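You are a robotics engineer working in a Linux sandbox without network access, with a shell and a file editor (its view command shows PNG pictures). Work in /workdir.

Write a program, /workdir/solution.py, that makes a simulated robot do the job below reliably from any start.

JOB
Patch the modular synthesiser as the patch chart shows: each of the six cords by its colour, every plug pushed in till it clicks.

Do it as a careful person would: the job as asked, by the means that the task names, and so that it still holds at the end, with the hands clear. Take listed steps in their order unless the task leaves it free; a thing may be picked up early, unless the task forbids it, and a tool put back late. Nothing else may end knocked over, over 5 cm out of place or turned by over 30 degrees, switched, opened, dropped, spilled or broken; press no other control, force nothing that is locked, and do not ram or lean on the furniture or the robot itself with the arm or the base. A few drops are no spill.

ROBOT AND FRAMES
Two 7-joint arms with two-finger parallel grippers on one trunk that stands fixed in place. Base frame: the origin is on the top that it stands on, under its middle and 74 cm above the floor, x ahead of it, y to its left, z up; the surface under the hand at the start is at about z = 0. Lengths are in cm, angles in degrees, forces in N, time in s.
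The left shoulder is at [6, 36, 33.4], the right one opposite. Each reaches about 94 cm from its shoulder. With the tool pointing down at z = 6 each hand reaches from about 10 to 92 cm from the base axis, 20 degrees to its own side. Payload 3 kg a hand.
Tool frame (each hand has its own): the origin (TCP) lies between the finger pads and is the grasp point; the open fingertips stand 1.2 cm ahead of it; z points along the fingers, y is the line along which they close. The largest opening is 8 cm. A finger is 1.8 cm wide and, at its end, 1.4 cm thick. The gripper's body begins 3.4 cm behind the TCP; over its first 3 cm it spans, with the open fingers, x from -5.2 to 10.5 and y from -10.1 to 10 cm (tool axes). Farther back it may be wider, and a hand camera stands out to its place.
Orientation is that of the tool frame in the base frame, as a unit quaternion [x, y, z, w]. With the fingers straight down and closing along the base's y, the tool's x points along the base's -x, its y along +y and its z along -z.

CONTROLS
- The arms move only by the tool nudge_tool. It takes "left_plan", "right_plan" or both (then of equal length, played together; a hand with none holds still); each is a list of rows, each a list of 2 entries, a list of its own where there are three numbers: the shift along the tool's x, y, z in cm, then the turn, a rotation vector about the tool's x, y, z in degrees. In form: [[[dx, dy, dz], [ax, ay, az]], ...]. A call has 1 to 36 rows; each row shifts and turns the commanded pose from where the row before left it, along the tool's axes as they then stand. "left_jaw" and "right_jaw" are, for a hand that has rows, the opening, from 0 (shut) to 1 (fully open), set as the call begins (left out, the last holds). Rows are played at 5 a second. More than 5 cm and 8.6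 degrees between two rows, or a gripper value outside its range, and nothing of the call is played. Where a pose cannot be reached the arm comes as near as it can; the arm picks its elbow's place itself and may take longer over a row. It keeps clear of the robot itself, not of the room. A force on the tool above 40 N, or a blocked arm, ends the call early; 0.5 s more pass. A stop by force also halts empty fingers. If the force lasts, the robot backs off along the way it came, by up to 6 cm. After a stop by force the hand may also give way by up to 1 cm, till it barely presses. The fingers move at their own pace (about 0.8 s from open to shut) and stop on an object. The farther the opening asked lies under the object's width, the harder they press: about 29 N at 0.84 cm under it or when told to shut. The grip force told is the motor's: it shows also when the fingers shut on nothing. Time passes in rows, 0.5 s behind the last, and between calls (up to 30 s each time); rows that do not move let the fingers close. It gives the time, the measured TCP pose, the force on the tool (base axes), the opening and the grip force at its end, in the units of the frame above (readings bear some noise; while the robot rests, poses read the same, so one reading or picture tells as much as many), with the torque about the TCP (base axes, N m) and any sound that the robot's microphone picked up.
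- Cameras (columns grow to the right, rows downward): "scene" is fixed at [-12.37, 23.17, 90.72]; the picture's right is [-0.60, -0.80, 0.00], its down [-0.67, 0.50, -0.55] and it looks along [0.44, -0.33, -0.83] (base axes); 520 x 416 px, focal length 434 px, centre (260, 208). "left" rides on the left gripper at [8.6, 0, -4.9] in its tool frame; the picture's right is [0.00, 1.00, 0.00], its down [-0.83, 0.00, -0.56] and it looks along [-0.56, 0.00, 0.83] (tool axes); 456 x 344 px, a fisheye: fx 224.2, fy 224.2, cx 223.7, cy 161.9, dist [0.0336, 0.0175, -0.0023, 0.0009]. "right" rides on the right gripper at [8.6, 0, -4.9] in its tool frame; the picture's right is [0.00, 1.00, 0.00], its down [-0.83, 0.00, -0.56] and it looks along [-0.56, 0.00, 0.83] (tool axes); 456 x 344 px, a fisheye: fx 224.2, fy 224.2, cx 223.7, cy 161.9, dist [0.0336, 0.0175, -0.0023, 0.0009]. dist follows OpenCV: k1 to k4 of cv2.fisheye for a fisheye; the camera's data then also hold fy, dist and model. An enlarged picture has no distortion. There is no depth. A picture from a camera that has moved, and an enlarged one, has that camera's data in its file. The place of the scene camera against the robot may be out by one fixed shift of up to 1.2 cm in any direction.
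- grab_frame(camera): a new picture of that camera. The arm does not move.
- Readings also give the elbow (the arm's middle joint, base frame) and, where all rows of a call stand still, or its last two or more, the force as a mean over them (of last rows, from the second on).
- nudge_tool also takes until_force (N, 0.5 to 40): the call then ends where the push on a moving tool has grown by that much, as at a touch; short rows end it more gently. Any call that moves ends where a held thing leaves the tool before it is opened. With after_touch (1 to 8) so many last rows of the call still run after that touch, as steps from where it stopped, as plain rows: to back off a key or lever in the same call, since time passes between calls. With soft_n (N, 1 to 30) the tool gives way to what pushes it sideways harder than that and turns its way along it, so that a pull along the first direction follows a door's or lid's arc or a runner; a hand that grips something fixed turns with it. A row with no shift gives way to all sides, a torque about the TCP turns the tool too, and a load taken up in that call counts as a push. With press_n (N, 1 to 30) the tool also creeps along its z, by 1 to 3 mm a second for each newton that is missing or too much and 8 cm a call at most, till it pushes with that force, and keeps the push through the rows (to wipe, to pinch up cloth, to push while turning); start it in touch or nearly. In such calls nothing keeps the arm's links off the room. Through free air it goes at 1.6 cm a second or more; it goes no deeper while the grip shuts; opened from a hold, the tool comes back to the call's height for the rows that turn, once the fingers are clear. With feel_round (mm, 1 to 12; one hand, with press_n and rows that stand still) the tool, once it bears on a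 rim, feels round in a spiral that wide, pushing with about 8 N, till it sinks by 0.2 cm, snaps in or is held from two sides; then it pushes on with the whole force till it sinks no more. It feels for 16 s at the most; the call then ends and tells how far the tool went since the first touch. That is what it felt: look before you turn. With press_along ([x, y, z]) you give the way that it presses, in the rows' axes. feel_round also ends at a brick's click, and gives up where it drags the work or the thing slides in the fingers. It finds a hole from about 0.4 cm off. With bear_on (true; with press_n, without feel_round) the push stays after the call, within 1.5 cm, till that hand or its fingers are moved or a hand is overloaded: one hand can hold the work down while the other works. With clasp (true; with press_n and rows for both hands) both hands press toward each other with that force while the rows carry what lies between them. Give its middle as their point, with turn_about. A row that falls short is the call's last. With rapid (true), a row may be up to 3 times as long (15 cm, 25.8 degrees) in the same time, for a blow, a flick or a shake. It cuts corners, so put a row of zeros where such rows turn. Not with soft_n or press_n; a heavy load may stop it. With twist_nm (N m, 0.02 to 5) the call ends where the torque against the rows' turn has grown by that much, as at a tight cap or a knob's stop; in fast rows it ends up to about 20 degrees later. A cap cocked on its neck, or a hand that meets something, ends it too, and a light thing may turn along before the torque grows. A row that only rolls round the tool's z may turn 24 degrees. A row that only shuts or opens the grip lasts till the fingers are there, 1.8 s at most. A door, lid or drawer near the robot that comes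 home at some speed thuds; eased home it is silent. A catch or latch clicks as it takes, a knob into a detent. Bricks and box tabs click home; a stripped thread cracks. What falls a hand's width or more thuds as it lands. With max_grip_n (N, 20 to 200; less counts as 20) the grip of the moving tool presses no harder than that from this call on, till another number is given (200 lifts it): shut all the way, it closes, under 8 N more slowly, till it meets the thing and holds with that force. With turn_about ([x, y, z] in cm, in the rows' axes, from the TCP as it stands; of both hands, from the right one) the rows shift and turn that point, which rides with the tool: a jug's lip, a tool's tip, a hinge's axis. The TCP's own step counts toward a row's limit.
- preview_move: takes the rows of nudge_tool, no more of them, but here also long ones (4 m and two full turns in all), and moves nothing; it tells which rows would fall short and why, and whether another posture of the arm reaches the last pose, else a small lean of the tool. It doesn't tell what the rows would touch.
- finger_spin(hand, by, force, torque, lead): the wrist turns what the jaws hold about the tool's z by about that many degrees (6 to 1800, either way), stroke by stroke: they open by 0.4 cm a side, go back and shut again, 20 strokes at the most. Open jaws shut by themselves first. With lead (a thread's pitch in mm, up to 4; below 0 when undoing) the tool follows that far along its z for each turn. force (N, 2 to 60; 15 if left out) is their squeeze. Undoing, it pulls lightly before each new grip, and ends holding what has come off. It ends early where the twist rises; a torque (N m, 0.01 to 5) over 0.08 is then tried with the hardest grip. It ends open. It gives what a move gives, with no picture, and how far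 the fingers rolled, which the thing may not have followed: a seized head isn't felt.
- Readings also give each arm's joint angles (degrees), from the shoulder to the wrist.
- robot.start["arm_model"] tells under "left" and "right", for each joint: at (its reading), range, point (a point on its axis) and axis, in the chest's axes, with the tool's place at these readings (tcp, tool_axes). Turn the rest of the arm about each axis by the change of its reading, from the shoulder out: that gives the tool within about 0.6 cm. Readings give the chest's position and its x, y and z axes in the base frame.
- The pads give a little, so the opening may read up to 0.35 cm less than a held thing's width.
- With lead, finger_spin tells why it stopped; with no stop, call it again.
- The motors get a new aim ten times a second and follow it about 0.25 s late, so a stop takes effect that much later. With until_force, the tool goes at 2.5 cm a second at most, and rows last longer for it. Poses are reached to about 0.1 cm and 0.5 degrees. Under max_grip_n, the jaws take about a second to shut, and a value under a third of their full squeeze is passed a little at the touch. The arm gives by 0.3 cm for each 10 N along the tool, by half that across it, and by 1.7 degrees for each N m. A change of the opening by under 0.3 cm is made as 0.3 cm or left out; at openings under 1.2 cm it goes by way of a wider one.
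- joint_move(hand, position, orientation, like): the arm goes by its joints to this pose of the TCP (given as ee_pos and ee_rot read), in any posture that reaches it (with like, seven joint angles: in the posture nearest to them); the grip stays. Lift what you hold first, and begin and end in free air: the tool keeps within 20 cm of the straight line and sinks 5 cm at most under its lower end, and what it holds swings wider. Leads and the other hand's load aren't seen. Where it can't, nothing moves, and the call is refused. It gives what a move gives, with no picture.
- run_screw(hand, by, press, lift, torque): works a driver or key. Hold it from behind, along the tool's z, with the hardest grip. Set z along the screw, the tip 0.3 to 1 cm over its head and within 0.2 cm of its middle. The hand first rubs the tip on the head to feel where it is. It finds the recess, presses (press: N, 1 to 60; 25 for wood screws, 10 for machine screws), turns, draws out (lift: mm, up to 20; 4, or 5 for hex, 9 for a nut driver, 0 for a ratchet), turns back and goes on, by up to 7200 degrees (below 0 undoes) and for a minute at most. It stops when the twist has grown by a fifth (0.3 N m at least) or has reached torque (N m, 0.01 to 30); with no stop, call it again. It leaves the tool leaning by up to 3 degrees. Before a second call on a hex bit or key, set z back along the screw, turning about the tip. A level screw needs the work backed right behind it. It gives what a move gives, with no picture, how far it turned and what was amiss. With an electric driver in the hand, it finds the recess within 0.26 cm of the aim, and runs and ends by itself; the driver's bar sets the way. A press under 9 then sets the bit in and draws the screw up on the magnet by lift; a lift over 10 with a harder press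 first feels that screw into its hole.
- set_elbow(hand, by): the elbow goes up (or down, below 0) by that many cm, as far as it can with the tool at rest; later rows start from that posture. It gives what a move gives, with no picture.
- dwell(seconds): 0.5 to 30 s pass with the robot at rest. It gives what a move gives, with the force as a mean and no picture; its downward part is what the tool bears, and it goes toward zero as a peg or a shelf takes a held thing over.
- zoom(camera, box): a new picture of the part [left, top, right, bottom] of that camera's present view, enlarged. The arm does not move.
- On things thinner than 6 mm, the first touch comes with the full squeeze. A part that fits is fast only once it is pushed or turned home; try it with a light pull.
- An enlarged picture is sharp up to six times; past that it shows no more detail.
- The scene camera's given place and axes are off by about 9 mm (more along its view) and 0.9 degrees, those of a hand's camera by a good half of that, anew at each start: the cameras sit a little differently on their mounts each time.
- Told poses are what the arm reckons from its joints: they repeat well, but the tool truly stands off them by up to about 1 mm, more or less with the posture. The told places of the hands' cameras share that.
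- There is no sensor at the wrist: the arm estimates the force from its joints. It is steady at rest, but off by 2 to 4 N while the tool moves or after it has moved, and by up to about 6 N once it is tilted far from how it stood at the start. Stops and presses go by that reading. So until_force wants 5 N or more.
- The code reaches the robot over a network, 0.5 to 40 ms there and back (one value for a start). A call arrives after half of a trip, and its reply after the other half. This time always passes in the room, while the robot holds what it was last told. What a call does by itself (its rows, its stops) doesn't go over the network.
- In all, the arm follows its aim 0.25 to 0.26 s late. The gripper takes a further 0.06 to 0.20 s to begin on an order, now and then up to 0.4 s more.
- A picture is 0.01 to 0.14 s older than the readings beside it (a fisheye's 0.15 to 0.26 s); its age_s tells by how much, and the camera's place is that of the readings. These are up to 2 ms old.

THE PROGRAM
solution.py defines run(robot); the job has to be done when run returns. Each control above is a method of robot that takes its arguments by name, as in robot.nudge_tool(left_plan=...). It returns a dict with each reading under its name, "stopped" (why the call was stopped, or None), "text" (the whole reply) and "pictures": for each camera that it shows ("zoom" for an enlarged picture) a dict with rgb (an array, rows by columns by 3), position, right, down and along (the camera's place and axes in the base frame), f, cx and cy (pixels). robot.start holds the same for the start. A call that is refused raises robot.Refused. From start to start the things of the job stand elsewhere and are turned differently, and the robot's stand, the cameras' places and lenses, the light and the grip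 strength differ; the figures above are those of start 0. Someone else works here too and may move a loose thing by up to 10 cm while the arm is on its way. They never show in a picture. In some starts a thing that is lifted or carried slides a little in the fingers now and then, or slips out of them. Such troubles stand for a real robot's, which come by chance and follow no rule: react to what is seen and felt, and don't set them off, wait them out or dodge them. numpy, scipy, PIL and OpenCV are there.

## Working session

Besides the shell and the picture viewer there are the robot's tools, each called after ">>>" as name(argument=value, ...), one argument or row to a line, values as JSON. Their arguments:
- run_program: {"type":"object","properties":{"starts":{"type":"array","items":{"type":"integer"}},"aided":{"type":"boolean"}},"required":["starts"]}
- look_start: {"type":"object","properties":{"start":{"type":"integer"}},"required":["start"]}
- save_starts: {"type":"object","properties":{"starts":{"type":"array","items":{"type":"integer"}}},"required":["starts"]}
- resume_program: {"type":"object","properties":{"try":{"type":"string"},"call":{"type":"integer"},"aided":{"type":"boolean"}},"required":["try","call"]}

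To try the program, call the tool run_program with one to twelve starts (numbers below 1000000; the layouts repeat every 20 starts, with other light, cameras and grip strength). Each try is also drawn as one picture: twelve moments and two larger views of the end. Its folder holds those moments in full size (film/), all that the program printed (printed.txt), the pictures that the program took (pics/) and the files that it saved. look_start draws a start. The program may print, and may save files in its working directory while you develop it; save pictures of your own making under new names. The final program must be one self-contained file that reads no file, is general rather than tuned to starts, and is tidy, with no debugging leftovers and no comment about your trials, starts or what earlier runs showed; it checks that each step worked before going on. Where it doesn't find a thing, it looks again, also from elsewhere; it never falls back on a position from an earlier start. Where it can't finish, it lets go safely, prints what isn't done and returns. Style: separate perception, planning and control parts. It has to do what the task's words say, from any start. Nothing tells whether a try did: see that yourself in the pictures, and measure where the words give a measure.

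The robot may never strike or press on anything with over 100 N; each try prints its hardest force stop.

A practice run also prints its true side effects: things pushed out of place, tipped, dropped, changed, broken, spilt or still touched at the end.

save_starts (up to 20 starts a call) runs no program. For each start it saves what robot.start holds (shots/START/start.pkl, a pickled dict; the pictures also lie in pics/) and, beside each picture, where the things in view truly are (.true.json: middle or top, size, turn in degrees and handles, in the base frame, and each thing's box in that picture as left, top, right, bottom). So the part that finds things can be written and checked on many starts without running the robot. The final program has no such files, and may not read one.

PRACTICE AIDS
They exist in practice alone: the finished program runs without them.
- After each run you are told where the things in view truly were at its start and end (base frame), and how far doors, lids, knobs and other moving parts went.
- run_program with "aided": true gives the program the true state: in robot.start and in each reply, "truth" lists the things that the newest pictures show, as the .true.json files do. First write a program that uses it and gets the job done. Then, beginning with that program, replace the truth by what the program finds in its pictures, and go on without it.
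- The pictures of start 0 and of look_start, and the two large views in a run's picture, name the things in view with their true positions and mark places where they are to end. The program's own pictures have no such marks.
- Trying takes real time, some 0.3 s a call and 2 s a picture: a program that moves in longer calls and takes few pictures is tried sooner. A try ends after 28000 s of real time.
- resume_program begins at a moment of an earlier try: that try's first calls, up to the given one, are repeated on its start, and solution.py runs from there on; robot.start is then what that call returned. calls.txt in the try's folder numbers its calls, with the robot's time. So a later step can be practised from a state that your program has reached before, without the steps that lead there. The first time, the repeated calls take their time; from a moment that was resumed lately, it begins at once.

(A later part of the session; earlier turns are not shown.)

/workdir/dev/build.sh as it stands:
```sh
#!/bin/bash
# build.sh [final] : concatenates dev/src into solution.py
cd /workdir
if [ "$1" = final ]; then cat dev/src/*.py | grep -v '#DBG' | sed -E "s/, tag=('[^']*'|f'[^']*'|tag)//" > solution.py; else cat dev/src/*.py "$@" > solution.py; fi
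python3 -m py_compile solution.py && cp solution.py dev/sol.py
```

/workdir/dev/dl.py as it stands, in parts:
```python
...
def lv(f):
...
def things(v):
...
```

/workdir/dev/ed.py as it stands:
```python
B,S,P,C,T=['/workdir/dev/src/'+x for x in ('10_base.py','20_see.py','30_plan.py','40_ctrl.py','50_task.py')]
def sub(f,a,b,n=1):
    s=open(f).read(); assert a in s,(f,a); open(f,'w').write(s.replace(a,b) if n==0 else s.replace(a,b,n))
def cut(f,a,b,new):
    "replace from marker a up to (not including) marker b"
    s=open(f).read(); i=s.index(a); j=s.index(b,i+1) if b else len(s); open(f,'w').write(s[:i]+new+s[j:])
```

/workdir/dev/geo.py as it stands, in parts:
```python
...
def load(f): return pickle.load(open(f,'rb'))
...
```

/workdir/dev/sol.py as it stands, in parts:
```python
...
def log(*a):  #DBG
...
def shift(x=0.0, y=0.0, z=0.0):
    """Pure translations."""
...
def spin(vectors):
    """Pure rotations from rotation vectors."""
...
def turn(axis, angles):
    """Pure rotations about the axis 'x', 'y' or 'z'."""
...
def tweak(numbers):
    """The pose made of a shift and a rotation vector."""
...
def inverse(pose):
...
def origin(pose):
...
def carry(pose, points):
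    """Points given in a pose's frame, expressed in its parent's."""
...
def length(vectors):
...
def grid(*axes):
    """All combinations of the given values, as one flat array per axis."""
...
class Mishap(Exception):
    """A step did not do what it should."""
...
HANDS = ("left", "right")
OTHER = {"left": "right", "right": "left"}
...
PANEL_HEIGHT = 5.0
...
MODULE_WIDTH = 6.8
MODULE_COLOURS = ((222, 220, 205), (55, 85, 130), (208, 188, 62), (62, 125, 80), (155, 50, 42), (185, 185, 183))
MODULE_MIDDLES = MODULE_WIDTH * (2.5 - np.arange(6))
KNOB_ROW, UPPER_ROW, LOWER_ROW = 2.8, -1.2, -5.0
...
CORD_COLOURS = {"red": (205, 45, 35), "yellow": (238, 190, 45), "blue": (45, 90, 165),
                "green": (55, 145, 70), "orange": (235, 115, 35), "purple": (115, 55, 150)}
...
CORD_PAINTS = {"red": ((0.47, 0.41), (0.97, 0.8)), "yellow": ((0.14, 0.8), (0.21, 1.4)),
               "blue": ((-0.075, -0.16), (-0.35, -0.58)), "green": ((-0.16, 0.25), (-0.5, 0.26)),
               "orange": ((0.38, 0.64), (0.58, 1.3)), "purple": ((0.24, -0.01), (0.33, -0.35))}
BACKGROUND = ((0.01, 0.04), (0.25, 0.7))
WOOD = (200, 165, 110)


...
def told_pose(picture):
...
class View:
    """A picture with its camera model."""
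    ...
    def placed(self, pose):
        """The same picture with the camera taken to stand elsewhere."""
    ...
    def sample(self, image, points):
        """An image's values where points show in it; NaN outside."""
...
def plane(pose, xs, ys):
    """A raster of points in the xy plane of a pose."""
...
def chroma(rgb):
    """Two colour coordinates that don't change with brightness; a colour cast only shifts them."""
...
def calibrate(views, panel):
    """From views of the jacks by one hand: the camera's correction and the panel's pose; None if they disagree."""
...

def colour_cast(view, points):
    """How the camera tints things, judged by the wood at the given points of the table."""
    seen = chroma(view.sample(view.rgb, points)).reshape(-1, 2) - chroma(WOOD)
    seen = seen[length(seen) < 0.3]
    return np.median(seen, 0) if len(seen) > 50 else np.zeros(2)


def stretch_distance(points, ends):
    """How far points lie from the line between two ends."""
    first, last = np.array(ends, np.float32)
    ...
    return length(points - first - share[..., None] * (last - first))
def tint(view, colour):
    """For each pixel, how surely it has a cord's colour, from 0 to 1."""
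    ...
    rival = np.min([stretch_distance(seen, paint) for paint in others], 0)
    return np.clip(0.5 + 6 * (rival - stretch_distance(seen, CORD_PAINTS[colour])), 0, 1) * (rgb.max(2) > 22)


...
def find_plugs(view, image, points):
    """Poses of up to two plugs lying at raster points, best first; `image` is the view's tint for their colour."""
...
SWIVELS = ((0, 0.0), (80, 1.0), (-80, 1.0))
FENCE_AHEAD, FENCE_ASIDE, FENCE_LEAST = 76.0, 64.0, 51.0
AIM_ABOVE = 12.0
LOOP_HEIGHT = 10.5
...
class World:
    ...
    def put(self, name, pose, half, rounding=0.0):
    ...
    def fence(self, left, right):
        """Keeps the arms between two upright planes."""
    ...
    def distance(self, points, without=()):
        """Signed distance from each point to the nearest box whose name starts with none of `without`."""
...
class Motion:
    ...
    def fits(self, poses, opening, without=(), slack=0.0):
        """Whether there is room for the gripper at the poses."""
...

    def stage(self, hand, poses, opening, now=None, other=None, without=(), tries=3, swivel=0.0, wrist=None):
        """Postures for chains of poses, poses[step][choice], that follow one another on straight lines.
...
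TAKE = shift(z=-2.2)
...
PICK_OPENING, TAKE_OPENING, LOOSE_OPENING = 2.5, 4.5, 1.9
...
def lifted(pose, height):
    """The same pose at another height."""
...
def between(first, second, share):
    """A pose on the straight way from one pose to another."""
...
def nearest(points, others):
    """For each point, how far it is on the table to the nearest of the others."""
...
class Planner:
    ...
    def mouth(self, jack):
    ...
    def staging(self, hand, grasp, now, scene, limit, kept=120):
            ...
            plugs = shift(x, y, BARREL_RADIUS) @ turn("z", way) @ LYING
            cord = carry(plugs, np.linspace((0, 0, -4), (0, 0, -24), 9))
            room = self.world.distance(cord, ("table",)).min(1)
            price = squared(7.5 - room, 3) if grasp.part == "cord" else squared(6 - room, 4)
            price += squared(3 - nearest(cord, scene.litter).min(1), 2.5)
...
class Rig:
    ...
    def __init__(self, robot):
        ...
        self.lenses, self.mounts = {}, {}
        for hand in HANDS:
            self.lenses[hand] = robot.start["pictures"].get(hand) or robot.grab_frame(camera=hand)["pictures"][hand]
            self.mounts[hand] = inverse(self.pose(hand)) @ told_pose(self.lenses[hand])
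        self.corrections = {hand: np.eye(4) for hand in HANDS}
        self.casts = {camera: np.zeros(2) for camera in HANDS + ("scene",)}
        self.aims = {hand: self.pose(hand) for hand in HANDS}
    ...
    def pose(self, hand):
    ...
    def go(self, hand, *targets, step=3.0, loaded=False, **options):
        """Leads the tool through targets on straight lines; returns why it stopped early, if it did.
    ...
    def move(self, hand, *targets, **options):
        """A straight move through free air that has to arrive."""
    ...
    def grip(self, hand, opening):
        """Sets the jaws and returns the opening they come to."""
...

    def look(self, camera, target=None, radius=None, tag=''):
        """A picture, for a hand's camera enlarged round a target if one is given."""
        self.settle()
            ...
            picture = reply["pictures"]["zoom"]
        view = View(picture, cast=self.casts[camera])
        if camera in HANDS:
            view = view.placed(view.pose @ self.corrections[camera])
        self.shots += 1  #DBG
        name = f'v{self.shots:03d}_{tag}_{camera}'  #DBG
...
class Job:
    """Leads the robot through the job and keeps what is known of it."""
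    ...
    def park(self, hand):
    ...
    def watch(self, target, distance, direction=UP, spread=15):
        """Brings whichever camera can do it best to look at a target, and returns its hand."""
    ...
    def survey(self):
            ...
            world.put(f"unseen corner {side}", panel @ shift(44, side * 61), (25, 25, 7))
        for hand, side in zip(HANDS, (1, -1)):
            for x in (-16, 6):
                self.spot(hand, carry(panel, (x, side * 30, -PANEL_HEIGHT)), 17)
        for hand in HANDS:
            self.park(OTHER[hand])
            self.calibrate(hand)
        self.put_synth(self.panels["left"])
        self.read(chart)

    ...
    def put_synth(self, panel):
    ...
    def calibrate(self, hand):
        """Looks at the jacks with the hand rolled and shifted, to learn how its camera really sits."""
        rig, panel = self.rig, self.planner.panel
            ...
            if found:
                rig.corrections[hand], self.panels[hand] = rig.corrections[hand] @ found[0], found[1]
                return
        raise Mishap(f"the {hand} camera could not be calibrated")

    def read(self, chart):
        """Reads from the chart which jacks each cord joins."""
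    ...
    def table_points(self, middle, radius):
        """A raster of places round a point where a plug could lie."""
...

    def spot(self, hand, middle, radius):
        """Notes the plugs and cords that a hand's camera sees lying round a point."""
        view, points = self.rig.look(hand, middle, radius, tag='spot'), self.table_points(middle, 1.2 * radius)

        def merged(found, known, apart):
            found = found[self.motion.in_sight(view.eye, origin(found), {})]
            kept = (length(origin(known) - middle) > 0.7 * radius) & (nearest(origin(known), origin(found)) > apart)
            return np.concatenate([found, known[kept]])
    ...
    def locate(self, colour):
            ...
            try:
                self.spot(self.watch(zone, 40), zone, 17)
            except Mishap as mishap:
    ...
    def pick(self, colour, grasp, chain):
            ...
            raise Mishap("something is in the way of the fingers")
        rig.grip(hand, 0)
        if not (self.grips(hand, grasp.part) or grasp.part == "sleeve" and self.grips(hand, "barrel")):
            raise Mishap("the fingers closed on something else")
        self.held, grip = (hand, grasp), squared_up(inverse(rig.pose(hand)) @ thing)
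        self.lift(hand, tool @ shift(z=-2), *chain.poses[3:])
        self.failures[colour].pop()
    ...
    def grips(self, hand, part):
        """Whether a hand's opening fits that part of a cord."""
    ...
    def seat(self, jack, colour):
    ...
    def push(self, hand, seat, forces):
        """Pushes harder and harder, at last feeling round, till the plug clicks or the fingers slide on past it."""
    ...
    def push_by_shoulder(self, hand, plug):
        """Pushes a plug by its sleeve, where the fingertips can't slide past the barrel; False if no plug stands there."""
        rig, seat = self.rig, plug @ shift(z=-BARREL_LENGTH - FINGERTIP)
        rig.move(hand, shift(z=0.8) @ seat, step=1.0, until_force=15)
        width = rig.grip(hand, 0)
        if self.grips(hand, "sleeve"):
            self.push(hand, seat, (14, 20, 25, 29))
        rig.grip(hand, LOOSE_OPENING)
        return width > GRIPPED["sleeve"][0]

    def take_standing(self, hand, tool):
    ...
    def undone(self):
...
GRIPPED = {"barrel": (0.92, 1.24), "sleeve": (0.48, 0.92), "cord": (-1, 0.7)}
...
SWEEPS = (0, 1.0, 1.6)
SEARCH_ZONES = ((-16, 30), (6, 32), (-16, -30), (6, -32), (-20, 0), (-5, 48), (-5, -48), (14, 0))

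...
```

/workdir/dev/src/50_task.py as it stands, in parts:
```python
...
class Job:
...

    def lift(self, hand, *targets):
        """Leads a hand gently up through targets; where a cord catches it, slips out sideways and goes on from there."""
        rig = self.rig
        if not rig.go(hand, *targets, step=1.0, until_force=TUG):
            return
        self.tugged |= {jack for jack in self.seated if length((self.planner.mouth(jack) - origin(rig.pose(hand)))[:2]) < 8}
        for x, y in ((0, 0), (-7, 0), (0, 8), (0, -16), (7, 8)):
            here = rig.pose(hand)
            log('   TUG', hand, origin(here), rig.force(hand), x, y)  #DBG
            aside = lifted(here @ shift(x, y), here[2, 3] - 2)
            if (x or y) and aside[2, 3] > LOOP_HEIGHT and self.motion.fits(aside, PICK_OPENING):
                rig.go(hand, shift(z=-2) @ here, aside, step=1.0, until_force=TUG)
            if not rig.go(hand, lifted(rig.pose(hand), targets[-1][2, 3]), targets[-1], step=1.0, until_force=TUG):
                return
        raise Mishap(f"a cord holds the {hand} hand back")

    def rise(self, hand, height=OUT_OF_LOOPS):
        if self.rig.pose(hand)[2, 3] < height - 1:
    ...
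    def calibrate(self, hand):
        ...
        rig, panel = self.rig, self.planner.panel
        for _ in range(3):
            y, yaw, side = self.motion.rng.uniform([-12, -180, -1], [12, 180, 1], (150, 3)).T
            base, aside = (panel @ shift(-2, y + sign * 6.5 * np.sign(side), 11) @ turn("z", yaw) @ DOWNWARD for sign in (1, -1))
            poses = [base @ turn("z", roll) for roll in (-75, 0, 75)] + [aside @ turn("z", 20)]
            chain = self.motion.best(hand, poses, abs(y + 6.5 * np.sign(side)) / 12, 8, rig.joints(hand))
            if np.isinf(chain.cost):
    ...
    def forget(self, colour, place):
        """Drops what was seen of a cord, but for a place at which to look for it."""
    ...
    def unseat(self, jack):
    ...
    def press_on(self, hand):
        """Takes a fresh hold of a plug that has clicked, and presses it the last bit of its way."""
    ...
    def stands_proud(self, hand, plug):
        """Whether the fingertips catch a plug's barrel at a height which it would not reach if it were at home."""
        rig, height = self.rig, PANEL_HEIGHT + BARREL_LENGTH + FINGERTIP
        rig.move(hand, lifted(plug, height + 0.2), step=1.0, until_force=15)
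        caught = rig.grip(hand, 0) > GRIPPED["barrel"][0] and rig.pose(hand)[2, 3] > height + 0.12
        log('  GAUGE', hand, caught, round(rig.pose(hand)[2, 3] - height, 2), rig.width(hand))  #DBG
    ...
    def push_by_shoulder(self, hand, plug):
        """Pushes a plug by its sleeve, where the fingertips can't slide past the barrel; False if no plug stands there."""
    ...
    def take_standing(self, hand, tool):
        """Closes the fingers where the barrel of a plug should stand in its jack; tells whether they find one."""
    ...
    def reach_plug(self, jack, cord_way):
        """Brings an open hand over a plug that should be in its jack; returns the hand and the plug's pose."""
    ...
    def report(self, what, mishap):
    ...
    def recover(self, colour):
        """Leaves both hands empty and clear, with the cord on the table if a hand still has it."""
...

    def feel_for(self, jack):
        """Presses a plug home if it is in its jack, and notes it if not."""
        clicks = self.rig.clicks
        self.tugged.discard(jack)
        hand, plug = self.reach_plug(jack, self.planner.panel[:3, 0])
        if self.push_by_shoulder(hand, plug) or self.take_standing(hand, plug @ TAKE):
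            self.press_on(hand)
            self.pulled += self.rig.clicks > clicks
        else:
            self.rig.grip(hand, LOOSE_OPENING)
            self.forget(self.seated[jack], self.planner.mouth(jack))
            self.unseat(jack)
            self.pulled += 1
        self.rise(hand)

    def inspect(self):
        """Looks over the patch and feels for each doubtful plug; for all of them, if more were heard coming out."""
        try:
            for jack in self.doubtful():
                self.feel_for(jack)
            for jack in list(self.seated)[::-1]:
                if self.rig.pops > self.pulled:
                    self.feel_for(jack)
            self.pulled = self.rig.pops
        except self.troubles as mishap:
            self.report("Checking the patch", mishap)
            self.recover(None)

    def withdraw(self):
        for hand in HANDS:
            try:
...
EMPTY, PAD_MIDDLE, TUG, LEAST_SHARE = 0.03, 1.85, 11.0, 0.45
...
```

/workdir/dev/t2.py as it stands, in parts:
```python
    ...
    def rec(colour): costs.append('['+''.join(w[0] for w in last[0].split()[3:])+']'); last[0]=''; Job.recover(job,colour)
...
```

View /workdir/tmp/a.png

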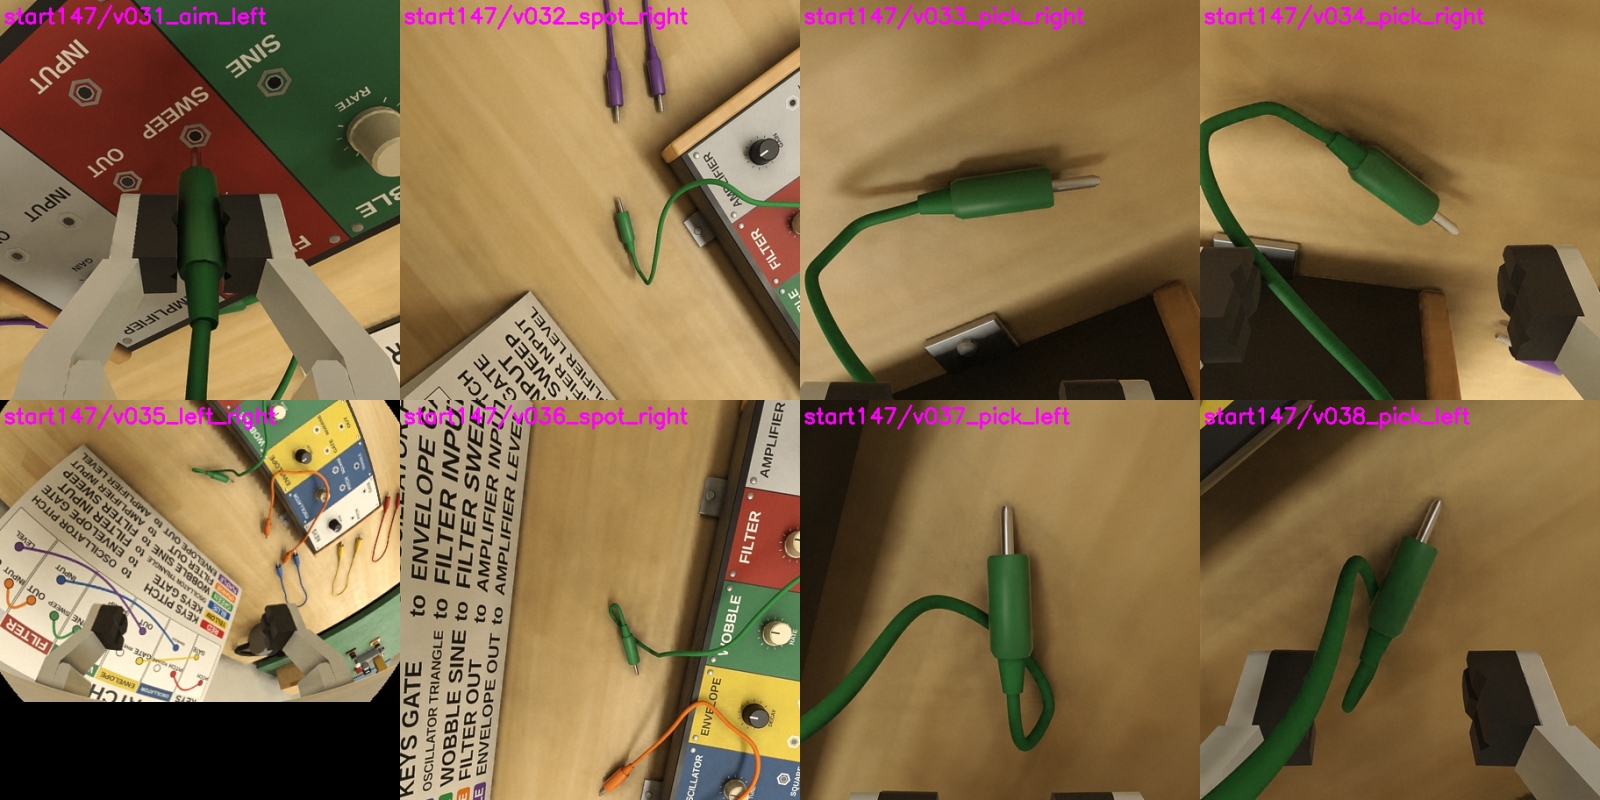

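```bash
cd /workdir/dev; python3 - <<'E'
from ed import *
sub(B,'MODULE_MIDDLES = MODULE_WIDTH','''# The chroma of the modules' faces from close by.
MODULE_TINTS = ((0.05, 0.15), (-0.15, -0.24), (0.14, 0.97), (-0.28, 0.22), (0.65, 0.61), (0.06, 0.16))
MODULE_MIDDLES = MODULE_WIDTH''')
sub(B,'WOOD = (200, 165, 110)\n','')
cut(S,'def colour_cast(','def stretch_distance','''def colour_cast(views, panel):
    """How a camera tints things, judged by the modules' faces where they are not overexposed in its views."""
    module, x, y = grid(np.arange(6), np.arange(-6, 6, 0.5), np.arange(-2, 2.1, 0.5))
    points = carry(panel, np.stack([x, MODULE_MIDDLES[module] + y, 0 * x], 1))
    rgb = np.array([view.sample(view.rgb, points) for view in views])
    return np.median((chroma(rgb) - np.array(MODULE_TINTS)[module])[rgb.max(2) < OVEREXPOSED], 0)


''')
sub(B,'BACKGROUND = ((0.01, 0.04), (0.25, 0.7))\n','BACKGROUND = ((0.01, 0.04), (0.25, 0.7))\nOVEREXPOSED = 245\n')
sub(C,'''        view = View(picture, cast=self.casts[camera])
        if camera in HANDS:
            view = view.placed(view.pose @ self.corrections[camera])
''','''        view = self.view(camera, picture)
''')
sub(C,'''    def look(self, camera, target=None, radius=None, tag=''):
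        """A picture, for a hand's camera enlarged round a target if one is given."""''','''    def view(self, camera, picture):
        """A picture with what has been learnt of its camera."""
        return View(picture, told_pose(picture) @ self.corrections[camera], self.casts[camera])

    def look(self, camera, target=None, radius=None, tag=''):
        """A view by a hand's camera, enlarged round a target if one is given."""''')
sub(C,'{camera: np.zeros(2) for camera in HANDS + ("scene",)}','{hand: np.zeros(2) for hand in HANDS}')
sub(T,'''        for hand, side in zip(HANDS, (1, -1)):
            for x in (-16, 6):
                self.spot(hand, carry(panel, (x, side * 30, -PANEL_HEIGHT)), 17)
        for hand in HANDS:
            self.park(OTHER[hand])
            self.calibrate(hand)
        self.put_synth(self.panels["left"])
''','''        zones = [(hand, carry(panel, (x, side * 30, -PANEL_HEIGHT))) for hand, side in zip(HANDS, (1, -1)) for x in (-16, 6)]
        views = [rig.look(hand, zone, ZONE_RADIUS, tag='spot') for hand, zone in zones]
        for hand in HANDS:
            self.park(OTHER[hand])
            self.calibrate(hand)
        self.put_synth(self.panels["left"])
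        for (hand, zone), view in zip(zones, views):
            self.spot(rig.view(hand, view.picture), zone)
''')
sub(T,'''            for hand in HANDS:
                views.append(rig.look(hand, tag='survey'))
                rig.casts[hand] = colour_cast(views[-1], plane(np.eye(4), np.arange(10, 55), np.arange(-45, 45)))
''','''            views += [rig.look(hand, tag='survey') for hand in HANDS]
''')
sub(T,'''rig.corrections[hand] @ found[0], found[1]
''','''rig.corrections[hand] @ found[0], found[1]
                rig.casts[hand] = colour_cast(views, found[1])
                log('cast', hand, rig.casts[hand])  #DBG
''')
sub(T,"to learn how its camera really sits.","to learn how its camera really sits and tints.")
sub(T,'''    def spot(self, hand, middle, radius):
        """Notes the plugs and cords that a hand's camera sees lying round a point."""
        view, points = self.rig.look(hand, middle, radius, tag='spot'), self.table_points(middle, 1.2 * radius)
''','''    def spot(self, view, middle):
        """Notes the plugs and cords that a view shows lying round a point."""
        points = self.table_points(middle, 1.2 * ZONE_RADIUS)
''')
sub(T,'> 0.7 * radius) &','> 0.7 * ZONE_RADIUS) &')
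sub(T,'self.spot(self.watch(zone, 40), zone, 17)',"self.spot(self.rig.look(self.watch(zone, 40), zone, ZONE_RADIUS, tag='spot'), zone)")
sub(T,'SEARCH_ZONES = ((','ZONE_RADIUS = 17.0\nSEARCH_ZONES = ((')
E
grep -n "scene\"" src/*.py; grep -n "spot\|colour_cast\|def look\|casts" t2.py mock.py; ./build.sh; cat > t43.py <<'E'
# old vs new cast on spot/pick views of aided runs
from dl import *
import re,collections
sol.log=lambda *a:0
def newcast(d,h):
    txt=open(d+'/log.txt').read()
    m=re.findall(r'^panel \[\s*(\S+)\s+(\S+)\s+\S+\s*\] (\S+)',txt,re.M)[-1]; panel=shift(float(m[0]),float(m[1]),5)@turn('z',float(m[2]))
    return colour_cast([lv(f) for f in sorted(glob.glob(d+'/v*_cal_%s.pkl'%h))[-4:]],panel)
def pts(mid,r):
    span=np.arange(-r,r,0.2); return plane(shift(mid[0],mid[1],.6),span,span).reshape(-1,3)
if __name__=='__main__':
  n=collections.Counter()
  for d in sorted(glob.glob('/workdir/runs/02[56]_*')):
    cs={h:newcast(d,h) for h in HANDS}
    for f in sorted(glob.glob(d+'/v*_spot_*.pkl'))[4:9]+sorted(glob.glob(d+'/v*_pick_*.pkl'))[2:40:3]:
        v=lv(f); h=f[:-4].split('_')[-1]; kind=f.split('_')[-2]
        if v.rec['target'] is None: continue
        cols=[v.rec['note']['colour']] if kind=='pick' else list(CORD_COLOURS)
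        P=pts(v.rec['target'],4 if kind=='pick' else 18)
        for c in cols:
            if c=='purple': continue
            T=np.array([x['centre'] for x in things(v) if x['name']==c+' patch plug' and x['centre'][2]<1.5]).reshape(-1,3)
            for k,cast in (('old',v.rec['cast']),('new',cs[h])):
                v.cast=cast; F=carry(find_plugs(v,tint(v,c),P),(0,0,-1.2)).reshape(-1,3)
                g=nearest(F,T)<1.6; n[kind,k,'hit']+=g.sum(); n[kind,k,'false']+=(~g).sum()
  print(sorted(n.items()))
E
time python3 t43.py
```

```text
[(('pick', 'new', 'false'), np.int64(10)), (('pick', 'new', 'hit'), np.int64(296)), (('pick', 'old', 'false'), np.int64(10)), (('pick', 'old', 'hit'), np.int64(296)), (('spot', 'new', 'false'), np.int64(96)), (('spot', 'new', 'hit'), np.int64(314)), (('spot', 'old', 'false'), np.int64(97)), (('spot', 'old', 'hit'), np.int64(314))]
real	1m50.695s
user	1m49.112s
sys	0m3.562s
```

```bash
cd /workdir/dev; python3 - <<'E'
from t43 import *
d='/workdir/runs/032_start133'; c=newcast(d,'right'); print(c,newcast(d,'left'))
def paint(v):
    o=np.full(v.rgb.shape,40.)
    for k,rgb in CORD_COLOURS.items():
        t=tint(v,k)[...,None]; o=np.where(t>.5,np.array(rgb),o)
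    return u8(o)
ims=[]
for n in ('v005','v006','v026','v036','v051','v057','v066','v056','v081','v261','v264','v235'):
    v=lv(glob.glob(d+'/'+n+'*')[0]); v.cast=c; ims+=[u8(v.rgb.astype(float)),paint(v)]
out(ims,6)
E
```

```text
[0.08 0.07] [0.02 0.  ]
```

View /workdir/tmp/a.png

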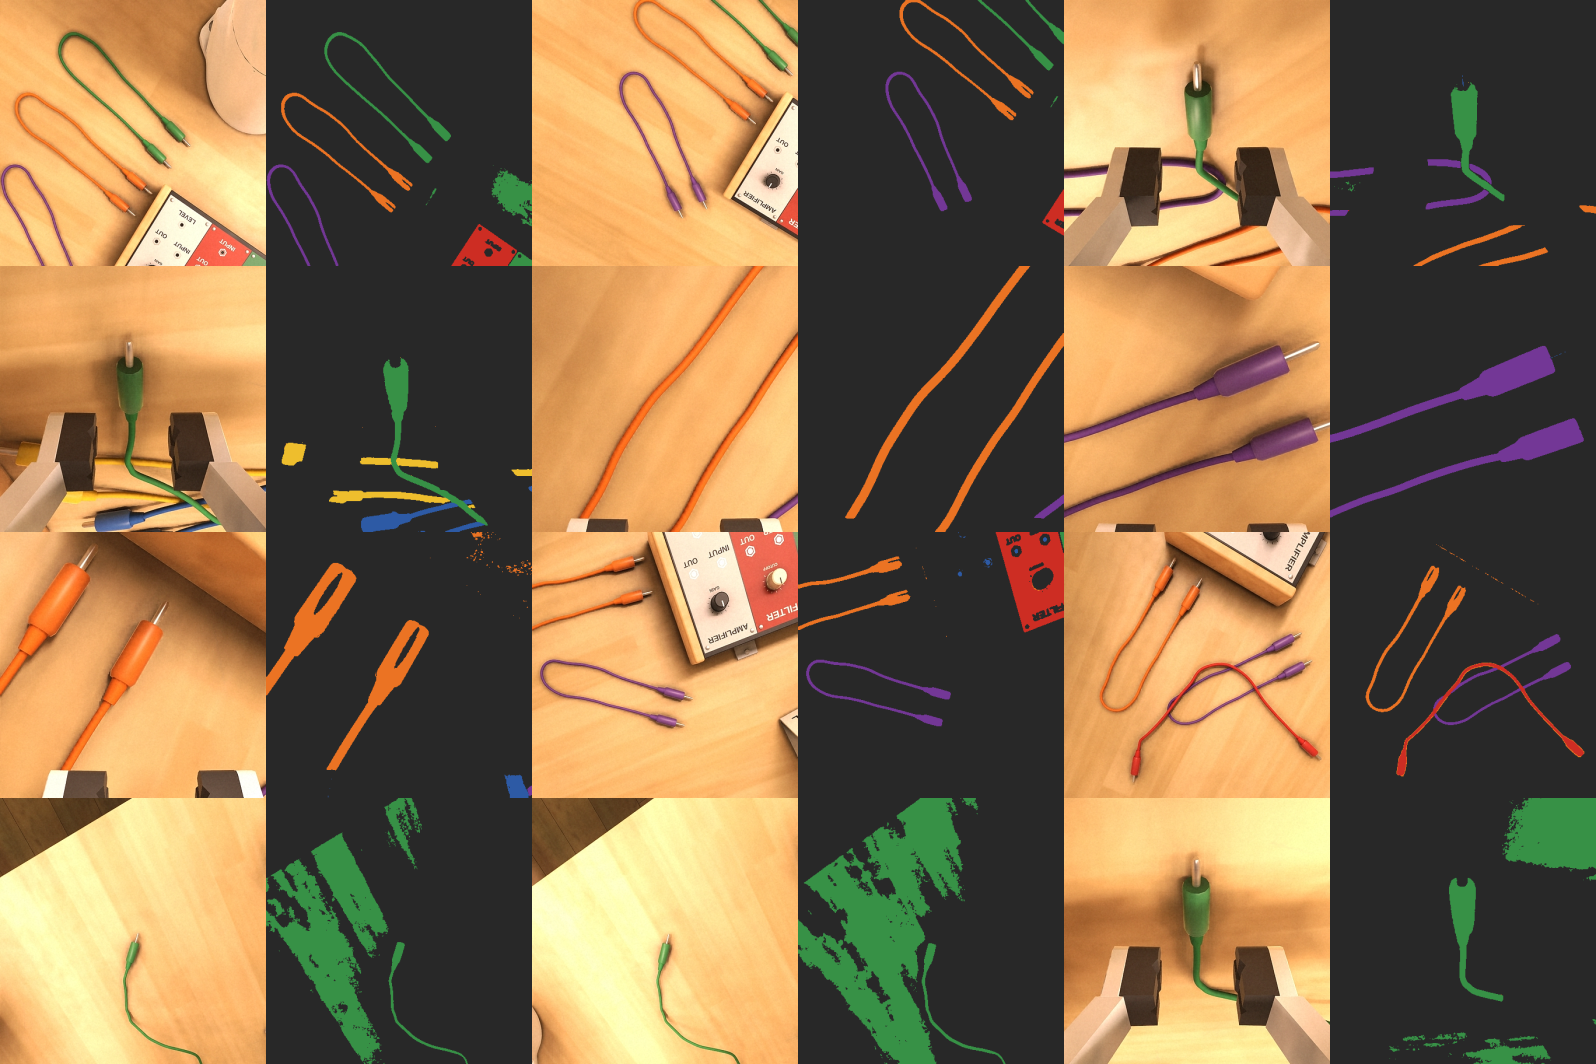

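```bash
cd /workdir/dev; python3 - <<'E'
from ed import *
sub(S,'''    return np.clip(0.5 + 6 * (rival - stretch_distance(seen, CORD_PAINTS[colour])), 0, 1) * (rgb.max(2) > 22)
''','''    # Overexposed wood loses its red; only a warm colour can be that bright.
    possible = (rgb.max(2) > 22) & ((rgb[..., 0] < OVEREXPOSED) | (np.argmax(CORD_COLOURS[colour]) == 0))
    return np.clip(0.5 + 6 * (rival - stretch_distance(seen, CORD_PAINTS[colour])), 0, 1) * possible
''')
E
./build.sh; python3 - <<'E'
from t43 import *
d='/workdir/runs/032_start133'; c=newcast(d,'right')
out_=[]
for f in sorted(glob.glob(d+'/v*_pick_right.pkl')):
    v=lv(f); n=v.rec['note']; r=[]
    if n['part']=='cord': continue
    for cast in (v.rec['cast'],c):
        v.cast=cast; F=find_plugs(v,tint(v,n['colour']),pts(v.rec['target'],4)); r.append(len(F))
    out_.append(f[-19:-15]+n['colour'][0]+'%d%d'%tuple(r))
print(' '.join(out_))
sol.log=print
for n in ('v005','v006','v056','v081'):
    v=lv(glob.glob(d+'/'+n+'*')[0]); v.cast=c; print(n); find_plugs(v,tint(v,'orange'),pts(v.rec['target'],20))
ims=[]
def paint(v):
    o=np.full(v.rgb.shape,40.)
    for k,rgb in CORD_COLOURS.items():
        t=tint(v,k)[...,None]; o=np.where(t>.5,np.array(rgb),o)
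    return u8(o)
fs=[f for f in sorted(glob.glob(d+'/v*_right.pkl')) if any(k in f for k in ('held','tail','offer')) ]
for f in fs[::max(1,len(fs)//8)][:8]+glob.glob(d+'/v264*'):
    v=lv(f); v.cast=c; ims+=[u8(v.rgb.astype(float)),paint(v)]
out(ims,6)
E
```

```text
v021g11 v022g11 v025g11 v026g01 v028g12 v029g01 v035g11 v036g01 v038g11 v039g01 v041g11 v042g01 v044g11 v045g01 v051o10 v054o12 v066o02 v068o00 v074r11 v075r11 v078r10 v080r00 v084r00 v086r11 v087r11 v098r11 v099r11 v108y22 v109y22 v112y11 v113y11 v116y11 v117y21 v124y11 v125y11 v135y11 v136y11 v145b22 v146b22 v149b11 v150b11 v161b11 v162b11 v169b11 v170b11 v180b11 v181b11 v190p22 v191p22 v194p11 v195p11 v198p11 v199p11 v201p11 v202p11 v212p11 v213p11 v216p11 v217p11 v220p11 v221p11 v234g11 v235g01 v237g11 v238g01 v240g11 v241g11 v247g11 v248g11 v250g11 v251g11 v253g11 v254g01 v256g11 v257g01 v259g11 v260g11 v262g11 v263g01
v005
   plug [ 27.49 -41.55   0.6 ] 82.0 1.28
   plug [ 31.49 -41.95   0.6 ] 82.0 1.27
v006
   plug [ 27.49 -41.5    0.6 ] 82.0 1.29
   plug [ 31.49 -41.9    0.6 ] 82.0 1.28
v056
   plug [ 31.25 -41.82   0.6 ] 82.0 1.28
   plug [ 27.25 -41.42   0.6 ] 82.0 1.27
v081
   plug [ 31.04 -41.95   0.6 ] 82.0 1.26
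   plug [ 27.04 -41.35   0.6 ] 82.0 1.22
```

View /workdir/tmp/a.png

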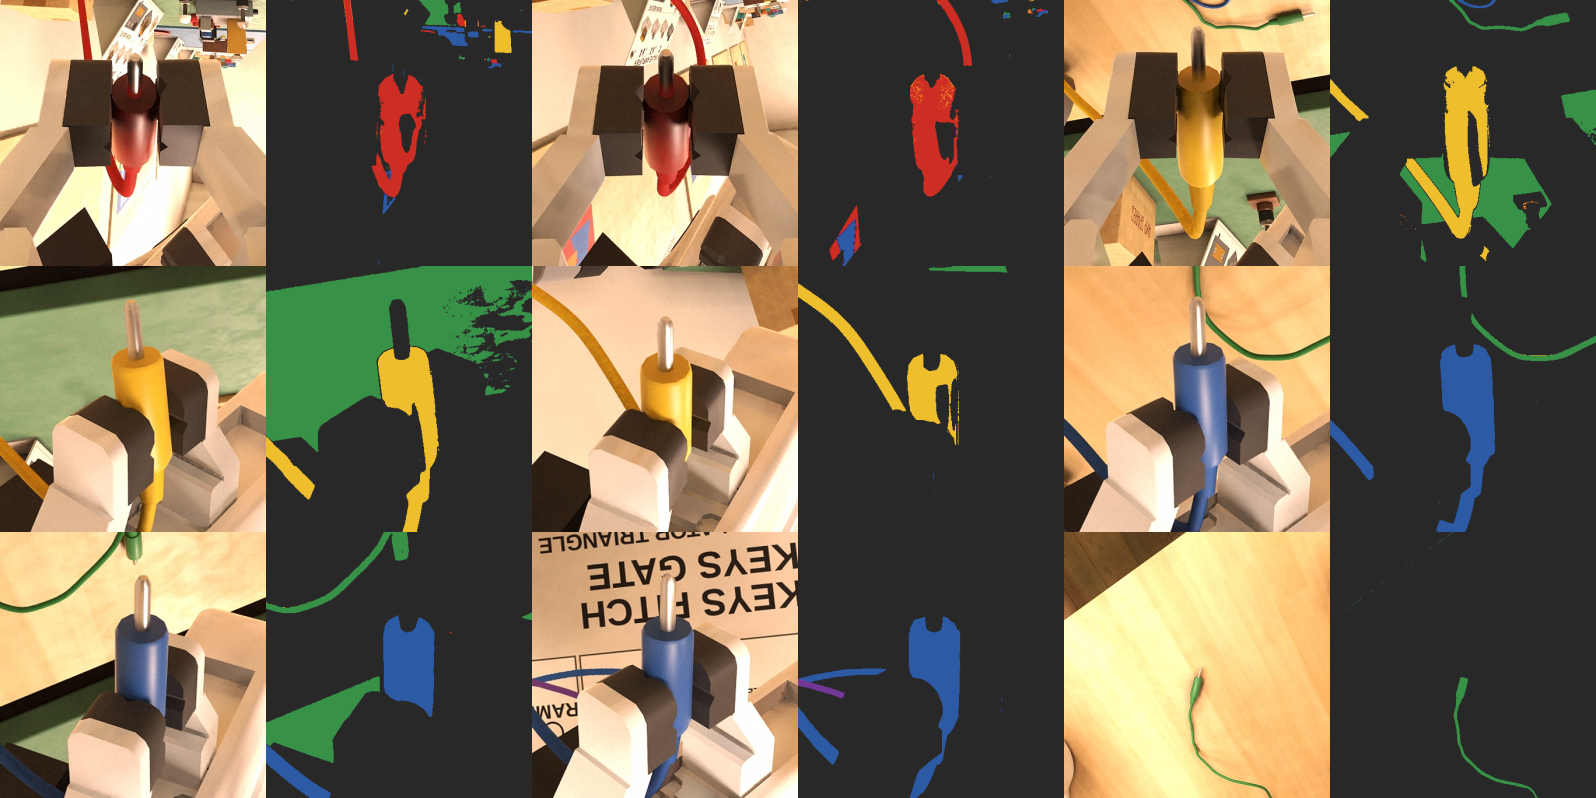

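```bash
cd /workdir/dev; python3 - <<'E'
from ed import *
# table edge
sub(P,'''            cord = carry(plugs, np.linspace((0, 0, -4), (0, 0, -24), 9))
            room = self.world.distance(cord, ("table",)).min(1)
''','''            cord = carry(plugs, np.linspace((0, 0, -4), (0, 0, -24), 9))
            room = np.minimum(self.world.distance(cord, ("table",)), cord[..., 0] - self.panel[0, 3] + ROOM_BEHIND).min(1)
''')
sub(P,'FENCE_AHEAD, FENCE_ASIDE, FENCE_LEAST = 76.0, 64.0, 51.0\n','FENCE_AHEAD, FENCE_ASIDE, FENCE_LEAST, ROOM_BEHIND = 76.0, 64.0, 51.0, 35.0\n')
# ways out
sub(P,'''    def stage(self, hand, poses''','''    def ways_out(self, caught):
        """For a hand caught in a cord: ways back to where it is slack, and on to each side with the fingertips leading."""
        low = lifted(caught, np.clip(LOOP_HEIGHT, caught[2, 3] - 2.5, caught[2, 3]))
        ways = [[low]]
        for x, y in ((1, 0), (-1, 0), (0, 1), (0, -1)) if low[2, 3] >= LOOP_HEIGHT else ():
            aside = lifted(low @ shift(9 * x, 9 * y) @ spin((-25 * y, 25 * x, 0)), low[2, 3] + 2)
            if all(self.fits(between(low, aside, share), PICK_OPENING) for share in (0.3, 0.6, 1)):
                ways.append([low, aside])
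        return ways

    def stage(self, hand, poses''')
cut(T,'    def lift(self','    def rise(self','''    def lift(self, hand, *targets):
        """Leads a hand gently up through targets; where a cord catches it, slips out sideways and goes on from there."""
        rig, top = self.rig, targets[-1]
        if not rig.go(hand, *targets, step=1.0, until_force=TUG):
            return
        caught, is_empty = rig.pose(hand), not self.held or self.held[0] != hand
        self.tugged |= {jack for jack in self.seated if length((self.planner.mouth(jack) - origin(caught))[:2]) < 8}
        for force, way in ((force, way) for force in (TUG, 2 * TUG) for way in self.motion.ways_out(caught)):
            log('   TUG', hand, origin(rig.pose(hand)), rig.force(hand), force, origin(inverse(way[0]) @ way[-1]).round())  #DBG
            opening = min(map(self.motion.widest, way)) if is_empty and way[0][2, 3] >= LOOP_HEIGHT else None
            rig.go(hand, way[0], step=1.0, until_force=TUG)
            rig.go(hand, way[-1], step=1.0, until_force=TUG, opening=opening)
            if not rig.go(hand, lifted(rig.pose(hand), top[2, 3]), top, step=1.0, until_force=force):
                return
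        raise Mishap(f"a cord holds the {hand} hand back")

''')
sub(T,'''        rig.move(hand, lifted(plug, height + 0.2), step=1.0, until_force=15)
        caught''','''        for _ in range(3):
            rig.move(hand, lifted(plug, height + 0.2), step=1.0, until_force=15)
            if abs(rig.pose(hand)[2, 3] - height - 0.2) < 0.07:
                break
        caught''')
cut(T,'    def feel_for(','    def withdraw(','''    def feel_for(self, jack):
        """Presses a plug home if it is in its jack, and notes it if not."""
        clicks = self.rig.clicks
        hand, plug = self.reach_plug(jack, self.planner.panel[:3, 0])
        if self.take_standing(hand, plug @ TAKE):
            self.press_on(hand)
            if self.stands_proud(hand, plug):
                self.push_by_shoulder(hand, plug)
            self.pulled += self.rig.clicks > clicks
        else:
            self.rig.grip(hand, LOOSE_OPENING)
            self.forget(self.seated[jack], self.planner.mouth(jack))
            self.unseat(jack)
            self.pulled += 1
        self.tugged.discard(jack)
        self.rise(hand)

    def inspect(self):
        """Looks over the patch and feels for each doubtful plug; for all of them, if more were heard coming out."""
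        doubtful = self.doubtful()
        for jack in sorted(reversed(self.seated), key=lambda jack: jack not in doubtful):
            try:
                if jack in doubtful or self.rig.pops > self.pulled:
                    self.feel_for(jack)
            except self.troubles as mishap:
                self.report(f"Checking {jack}", mishap)
                self.recover(None)
        self.pulled = self.rig.pops

''')
E
grep -n "self.held\b" src/50_task.py | head -30; grep -n "def doubtful" -A20 src/50_task.py | grep -n "except\|look"
```

```text
16:        self.seated, self.hints, self.held, self.pulled, self.tugged = {}, {}, None, 0, set()
38:        other_is_free = not self.held or self.held[0] == hand
60:        caught, is_empty = rig.pose(hand), not self.held or self.held[0] != hand
306:        self.held, grip = (hand, grasp), squared_up(inverse(rig.pose(hand)) @ thing)
318:        rig, (hand, grasp), down = self.rig, self.held, staging.poses[-1]
343:        self.held = None
427:        self.held = (taker, Grasp(None, SLANTING))
573:            self.held = (hand, Grasp(None, SLANTING))
624:        rig, (hand, grasp), scene = self.rig, self.held, self.scene(colour)
644:        rig, hand = self.rig, self.held[0]
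654:                if self.held and (attempt > 1 or self.rig.width(self.held[0]) <= EMPTY):
657:                    if not self.held or self.held[0] != hand:
659:                return self.held and self.put_down(colour)
8:722-            except Mishap as mishap:
12:726-            view = self.rig.look(hand, target, 12, tag='check')
```

```bash
cd /workdir/dev; python3 - <<'E'
from ed import *
sub(T,'''                self.push_by_shoulder(hand, plug)
            self.pulled +=''','''                self.push_by_shoulder(hand, plug)
                self.press_on(hand)
            self.pulled +=''')
sub(T,'''past the barrel; False if no plug stands there."""''','''past the barrel."""''')
sub(T,'''        width = rig.grip(hand, 0)
        if self.grips(hand, "sleeve"):
            self.push(hand, seat, (14, 20, 25, 29))
        rig.grip(hand, LOOSE_OPENING)
        return width > GRIPPED["sleeve"][0]
''','''        rig.grip(hand, 0)
        if self.grips(hand, "sleeve"):
            self.push(hand, seat, (14, 20, 25, 29))
        rig.grip(hand, LOOSE_OPENING)
''')
E
cat > x5.py <<'E'


def setup(robot):
    if "arm_model" not in robot.start: robot.start["arm_model"] = pickle.load(open('/workdir/shots/6/start.pkl', 'rb'))["arm_model"]
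    robot.start.setdefault("pictures", {})
    job = Job(robot); rig = job.rig
    import re
    txt = open('/workdir/runs/032_start137/log.txt').read()
    m = re.findall(r'^panel \[\s*(\S+)\s+(\S+)\s+\S+\s*\] (\S+)', txt, re.M)[-1]; rough = shift(float(m[0]), float(m[1]), 5) @ turn('z', float(m[2]))
    for hand, n in zip(HANDS, re.findall(r'^calibrate (\[.*?\])', txt, re.M)):
        n = np.array(eval(n)); rig.corrections[hand] = tweak(n); job.panels[hand] = rough @ shift(*n[6:8]) @ turn('z', n[8])
        rig.casts[hand] = np.array([-0.02, -0.05])
    job.patch = eval(re.findall(r'^patch (.*)', txt, re.M)[0])
    job.world.fence(51, -79); job.put_synth(job.panels['left']); job.world.put("chart", shift(68, 0), (16, 45, 31))
    for c, js in job.patch.items():
        for j in js: job.seat(j, c)
    return job, rig


def run(robot):
    job, rig = setup(robot)
    job.rise("left")
    rig.look("left", tag='own')
    log('tugged', job.tugged, rig.pops)
    job.park("left")
    job.inspect()
    log(job.undone())
    job.withdraw()
E
./build.sh dev/x5.py
```

```text
(no output)
```

>>> resume_program(
  try="032_start137",
  call=875,
)

```text
start 137: the program ran to its end; ended at 1759 s after 68 calls; force stops 0; side effects: none; picture: runs/034_start137/film.png
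truly, at the start (base frame, cm): red patch cord middle [9.6, 16.7, 0.2]; red patch plug middle [9.6, 5.7, 0.6], turned -169.0 degrees; red patch plug middle [13.5, 6.4, 0.6], turned -170.0 degrees; yellow patch cord middle [24.4, 19.8, 0.2]; yellow patch plug middle [25.7, 8.9, 0.6], turned 17.0 degrees; yellow patch plug middle [29.5, 10.0, 0.6], turned 16.0 degrees; blue patch cord middle [39.0, 24.0, 0.2]; blue patch plug middle [41.8, 13.4, 0.6], turned -154.0 degrees; blue patch plug middle [45.4, 15.1, 0.6], turned 25.0 degrees; green patch cord middle [20.6, -51.5, 0.2]; green patch plug middle [17.2, -41.0, 0.6], turned 7.0 degrees; green patch plug middle [21.2, -40.5, 0.6], turned -172.0 degrees; orange patch cord middle [33.5, -59.2, 0.2]; orange patch plug middle [30.5, -48.6, 0.6], turned 5.0 degrees; orange patch plug middle [34.4, -48.2, 0.6], turned 5.0 degrees; purple patch cord middle [48.9, -49.7, 0.2]
truly, at the end (base frame, cm): red patch cord middle [38.4, -0.4, 8.2]; red patch plug middle [32.3, 1.7, 6.2], turned 156.0 degrees; red patch plug middle [32.3, -5.1, 6.2], turned -158.0 degrees; yellow patch cord middle [35.5, -3.5, 11.6]; yellow patch plug middle [28.5, -1.7, 6.3], turned -150.0 degrees; yellow patch plug middle [32.3, -11.9, 6.2], turned -50.0 degrees; blue patch cord middle [26.1, -15.8, 7.7]; blue patch plug middle [28.5, -6.8, 6.2], turned -160.0 degrees; blue patch plug middle [28.5, -27.2, 6.2], turned 5.0 degrees; green patch cord middle [34.6, -29.1, 7.9]; green patch plug middle [32.3, -22.1, 6.3], turned -37.0 degrees; green patch plug middle [32.3, -25.5, 6.2], turned -68.0 degrees; orange patch cord middle [35.8, -36.0, 10.7]; orange patch plug middle [32.3, -28.9, 6.2], turned -2.0 degrees; orange patch plug middle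 [32.3, -32.3, 6.3], turned -18.0 degrees; purple patch cord middle [29.5, -23.4, 8.6]
```

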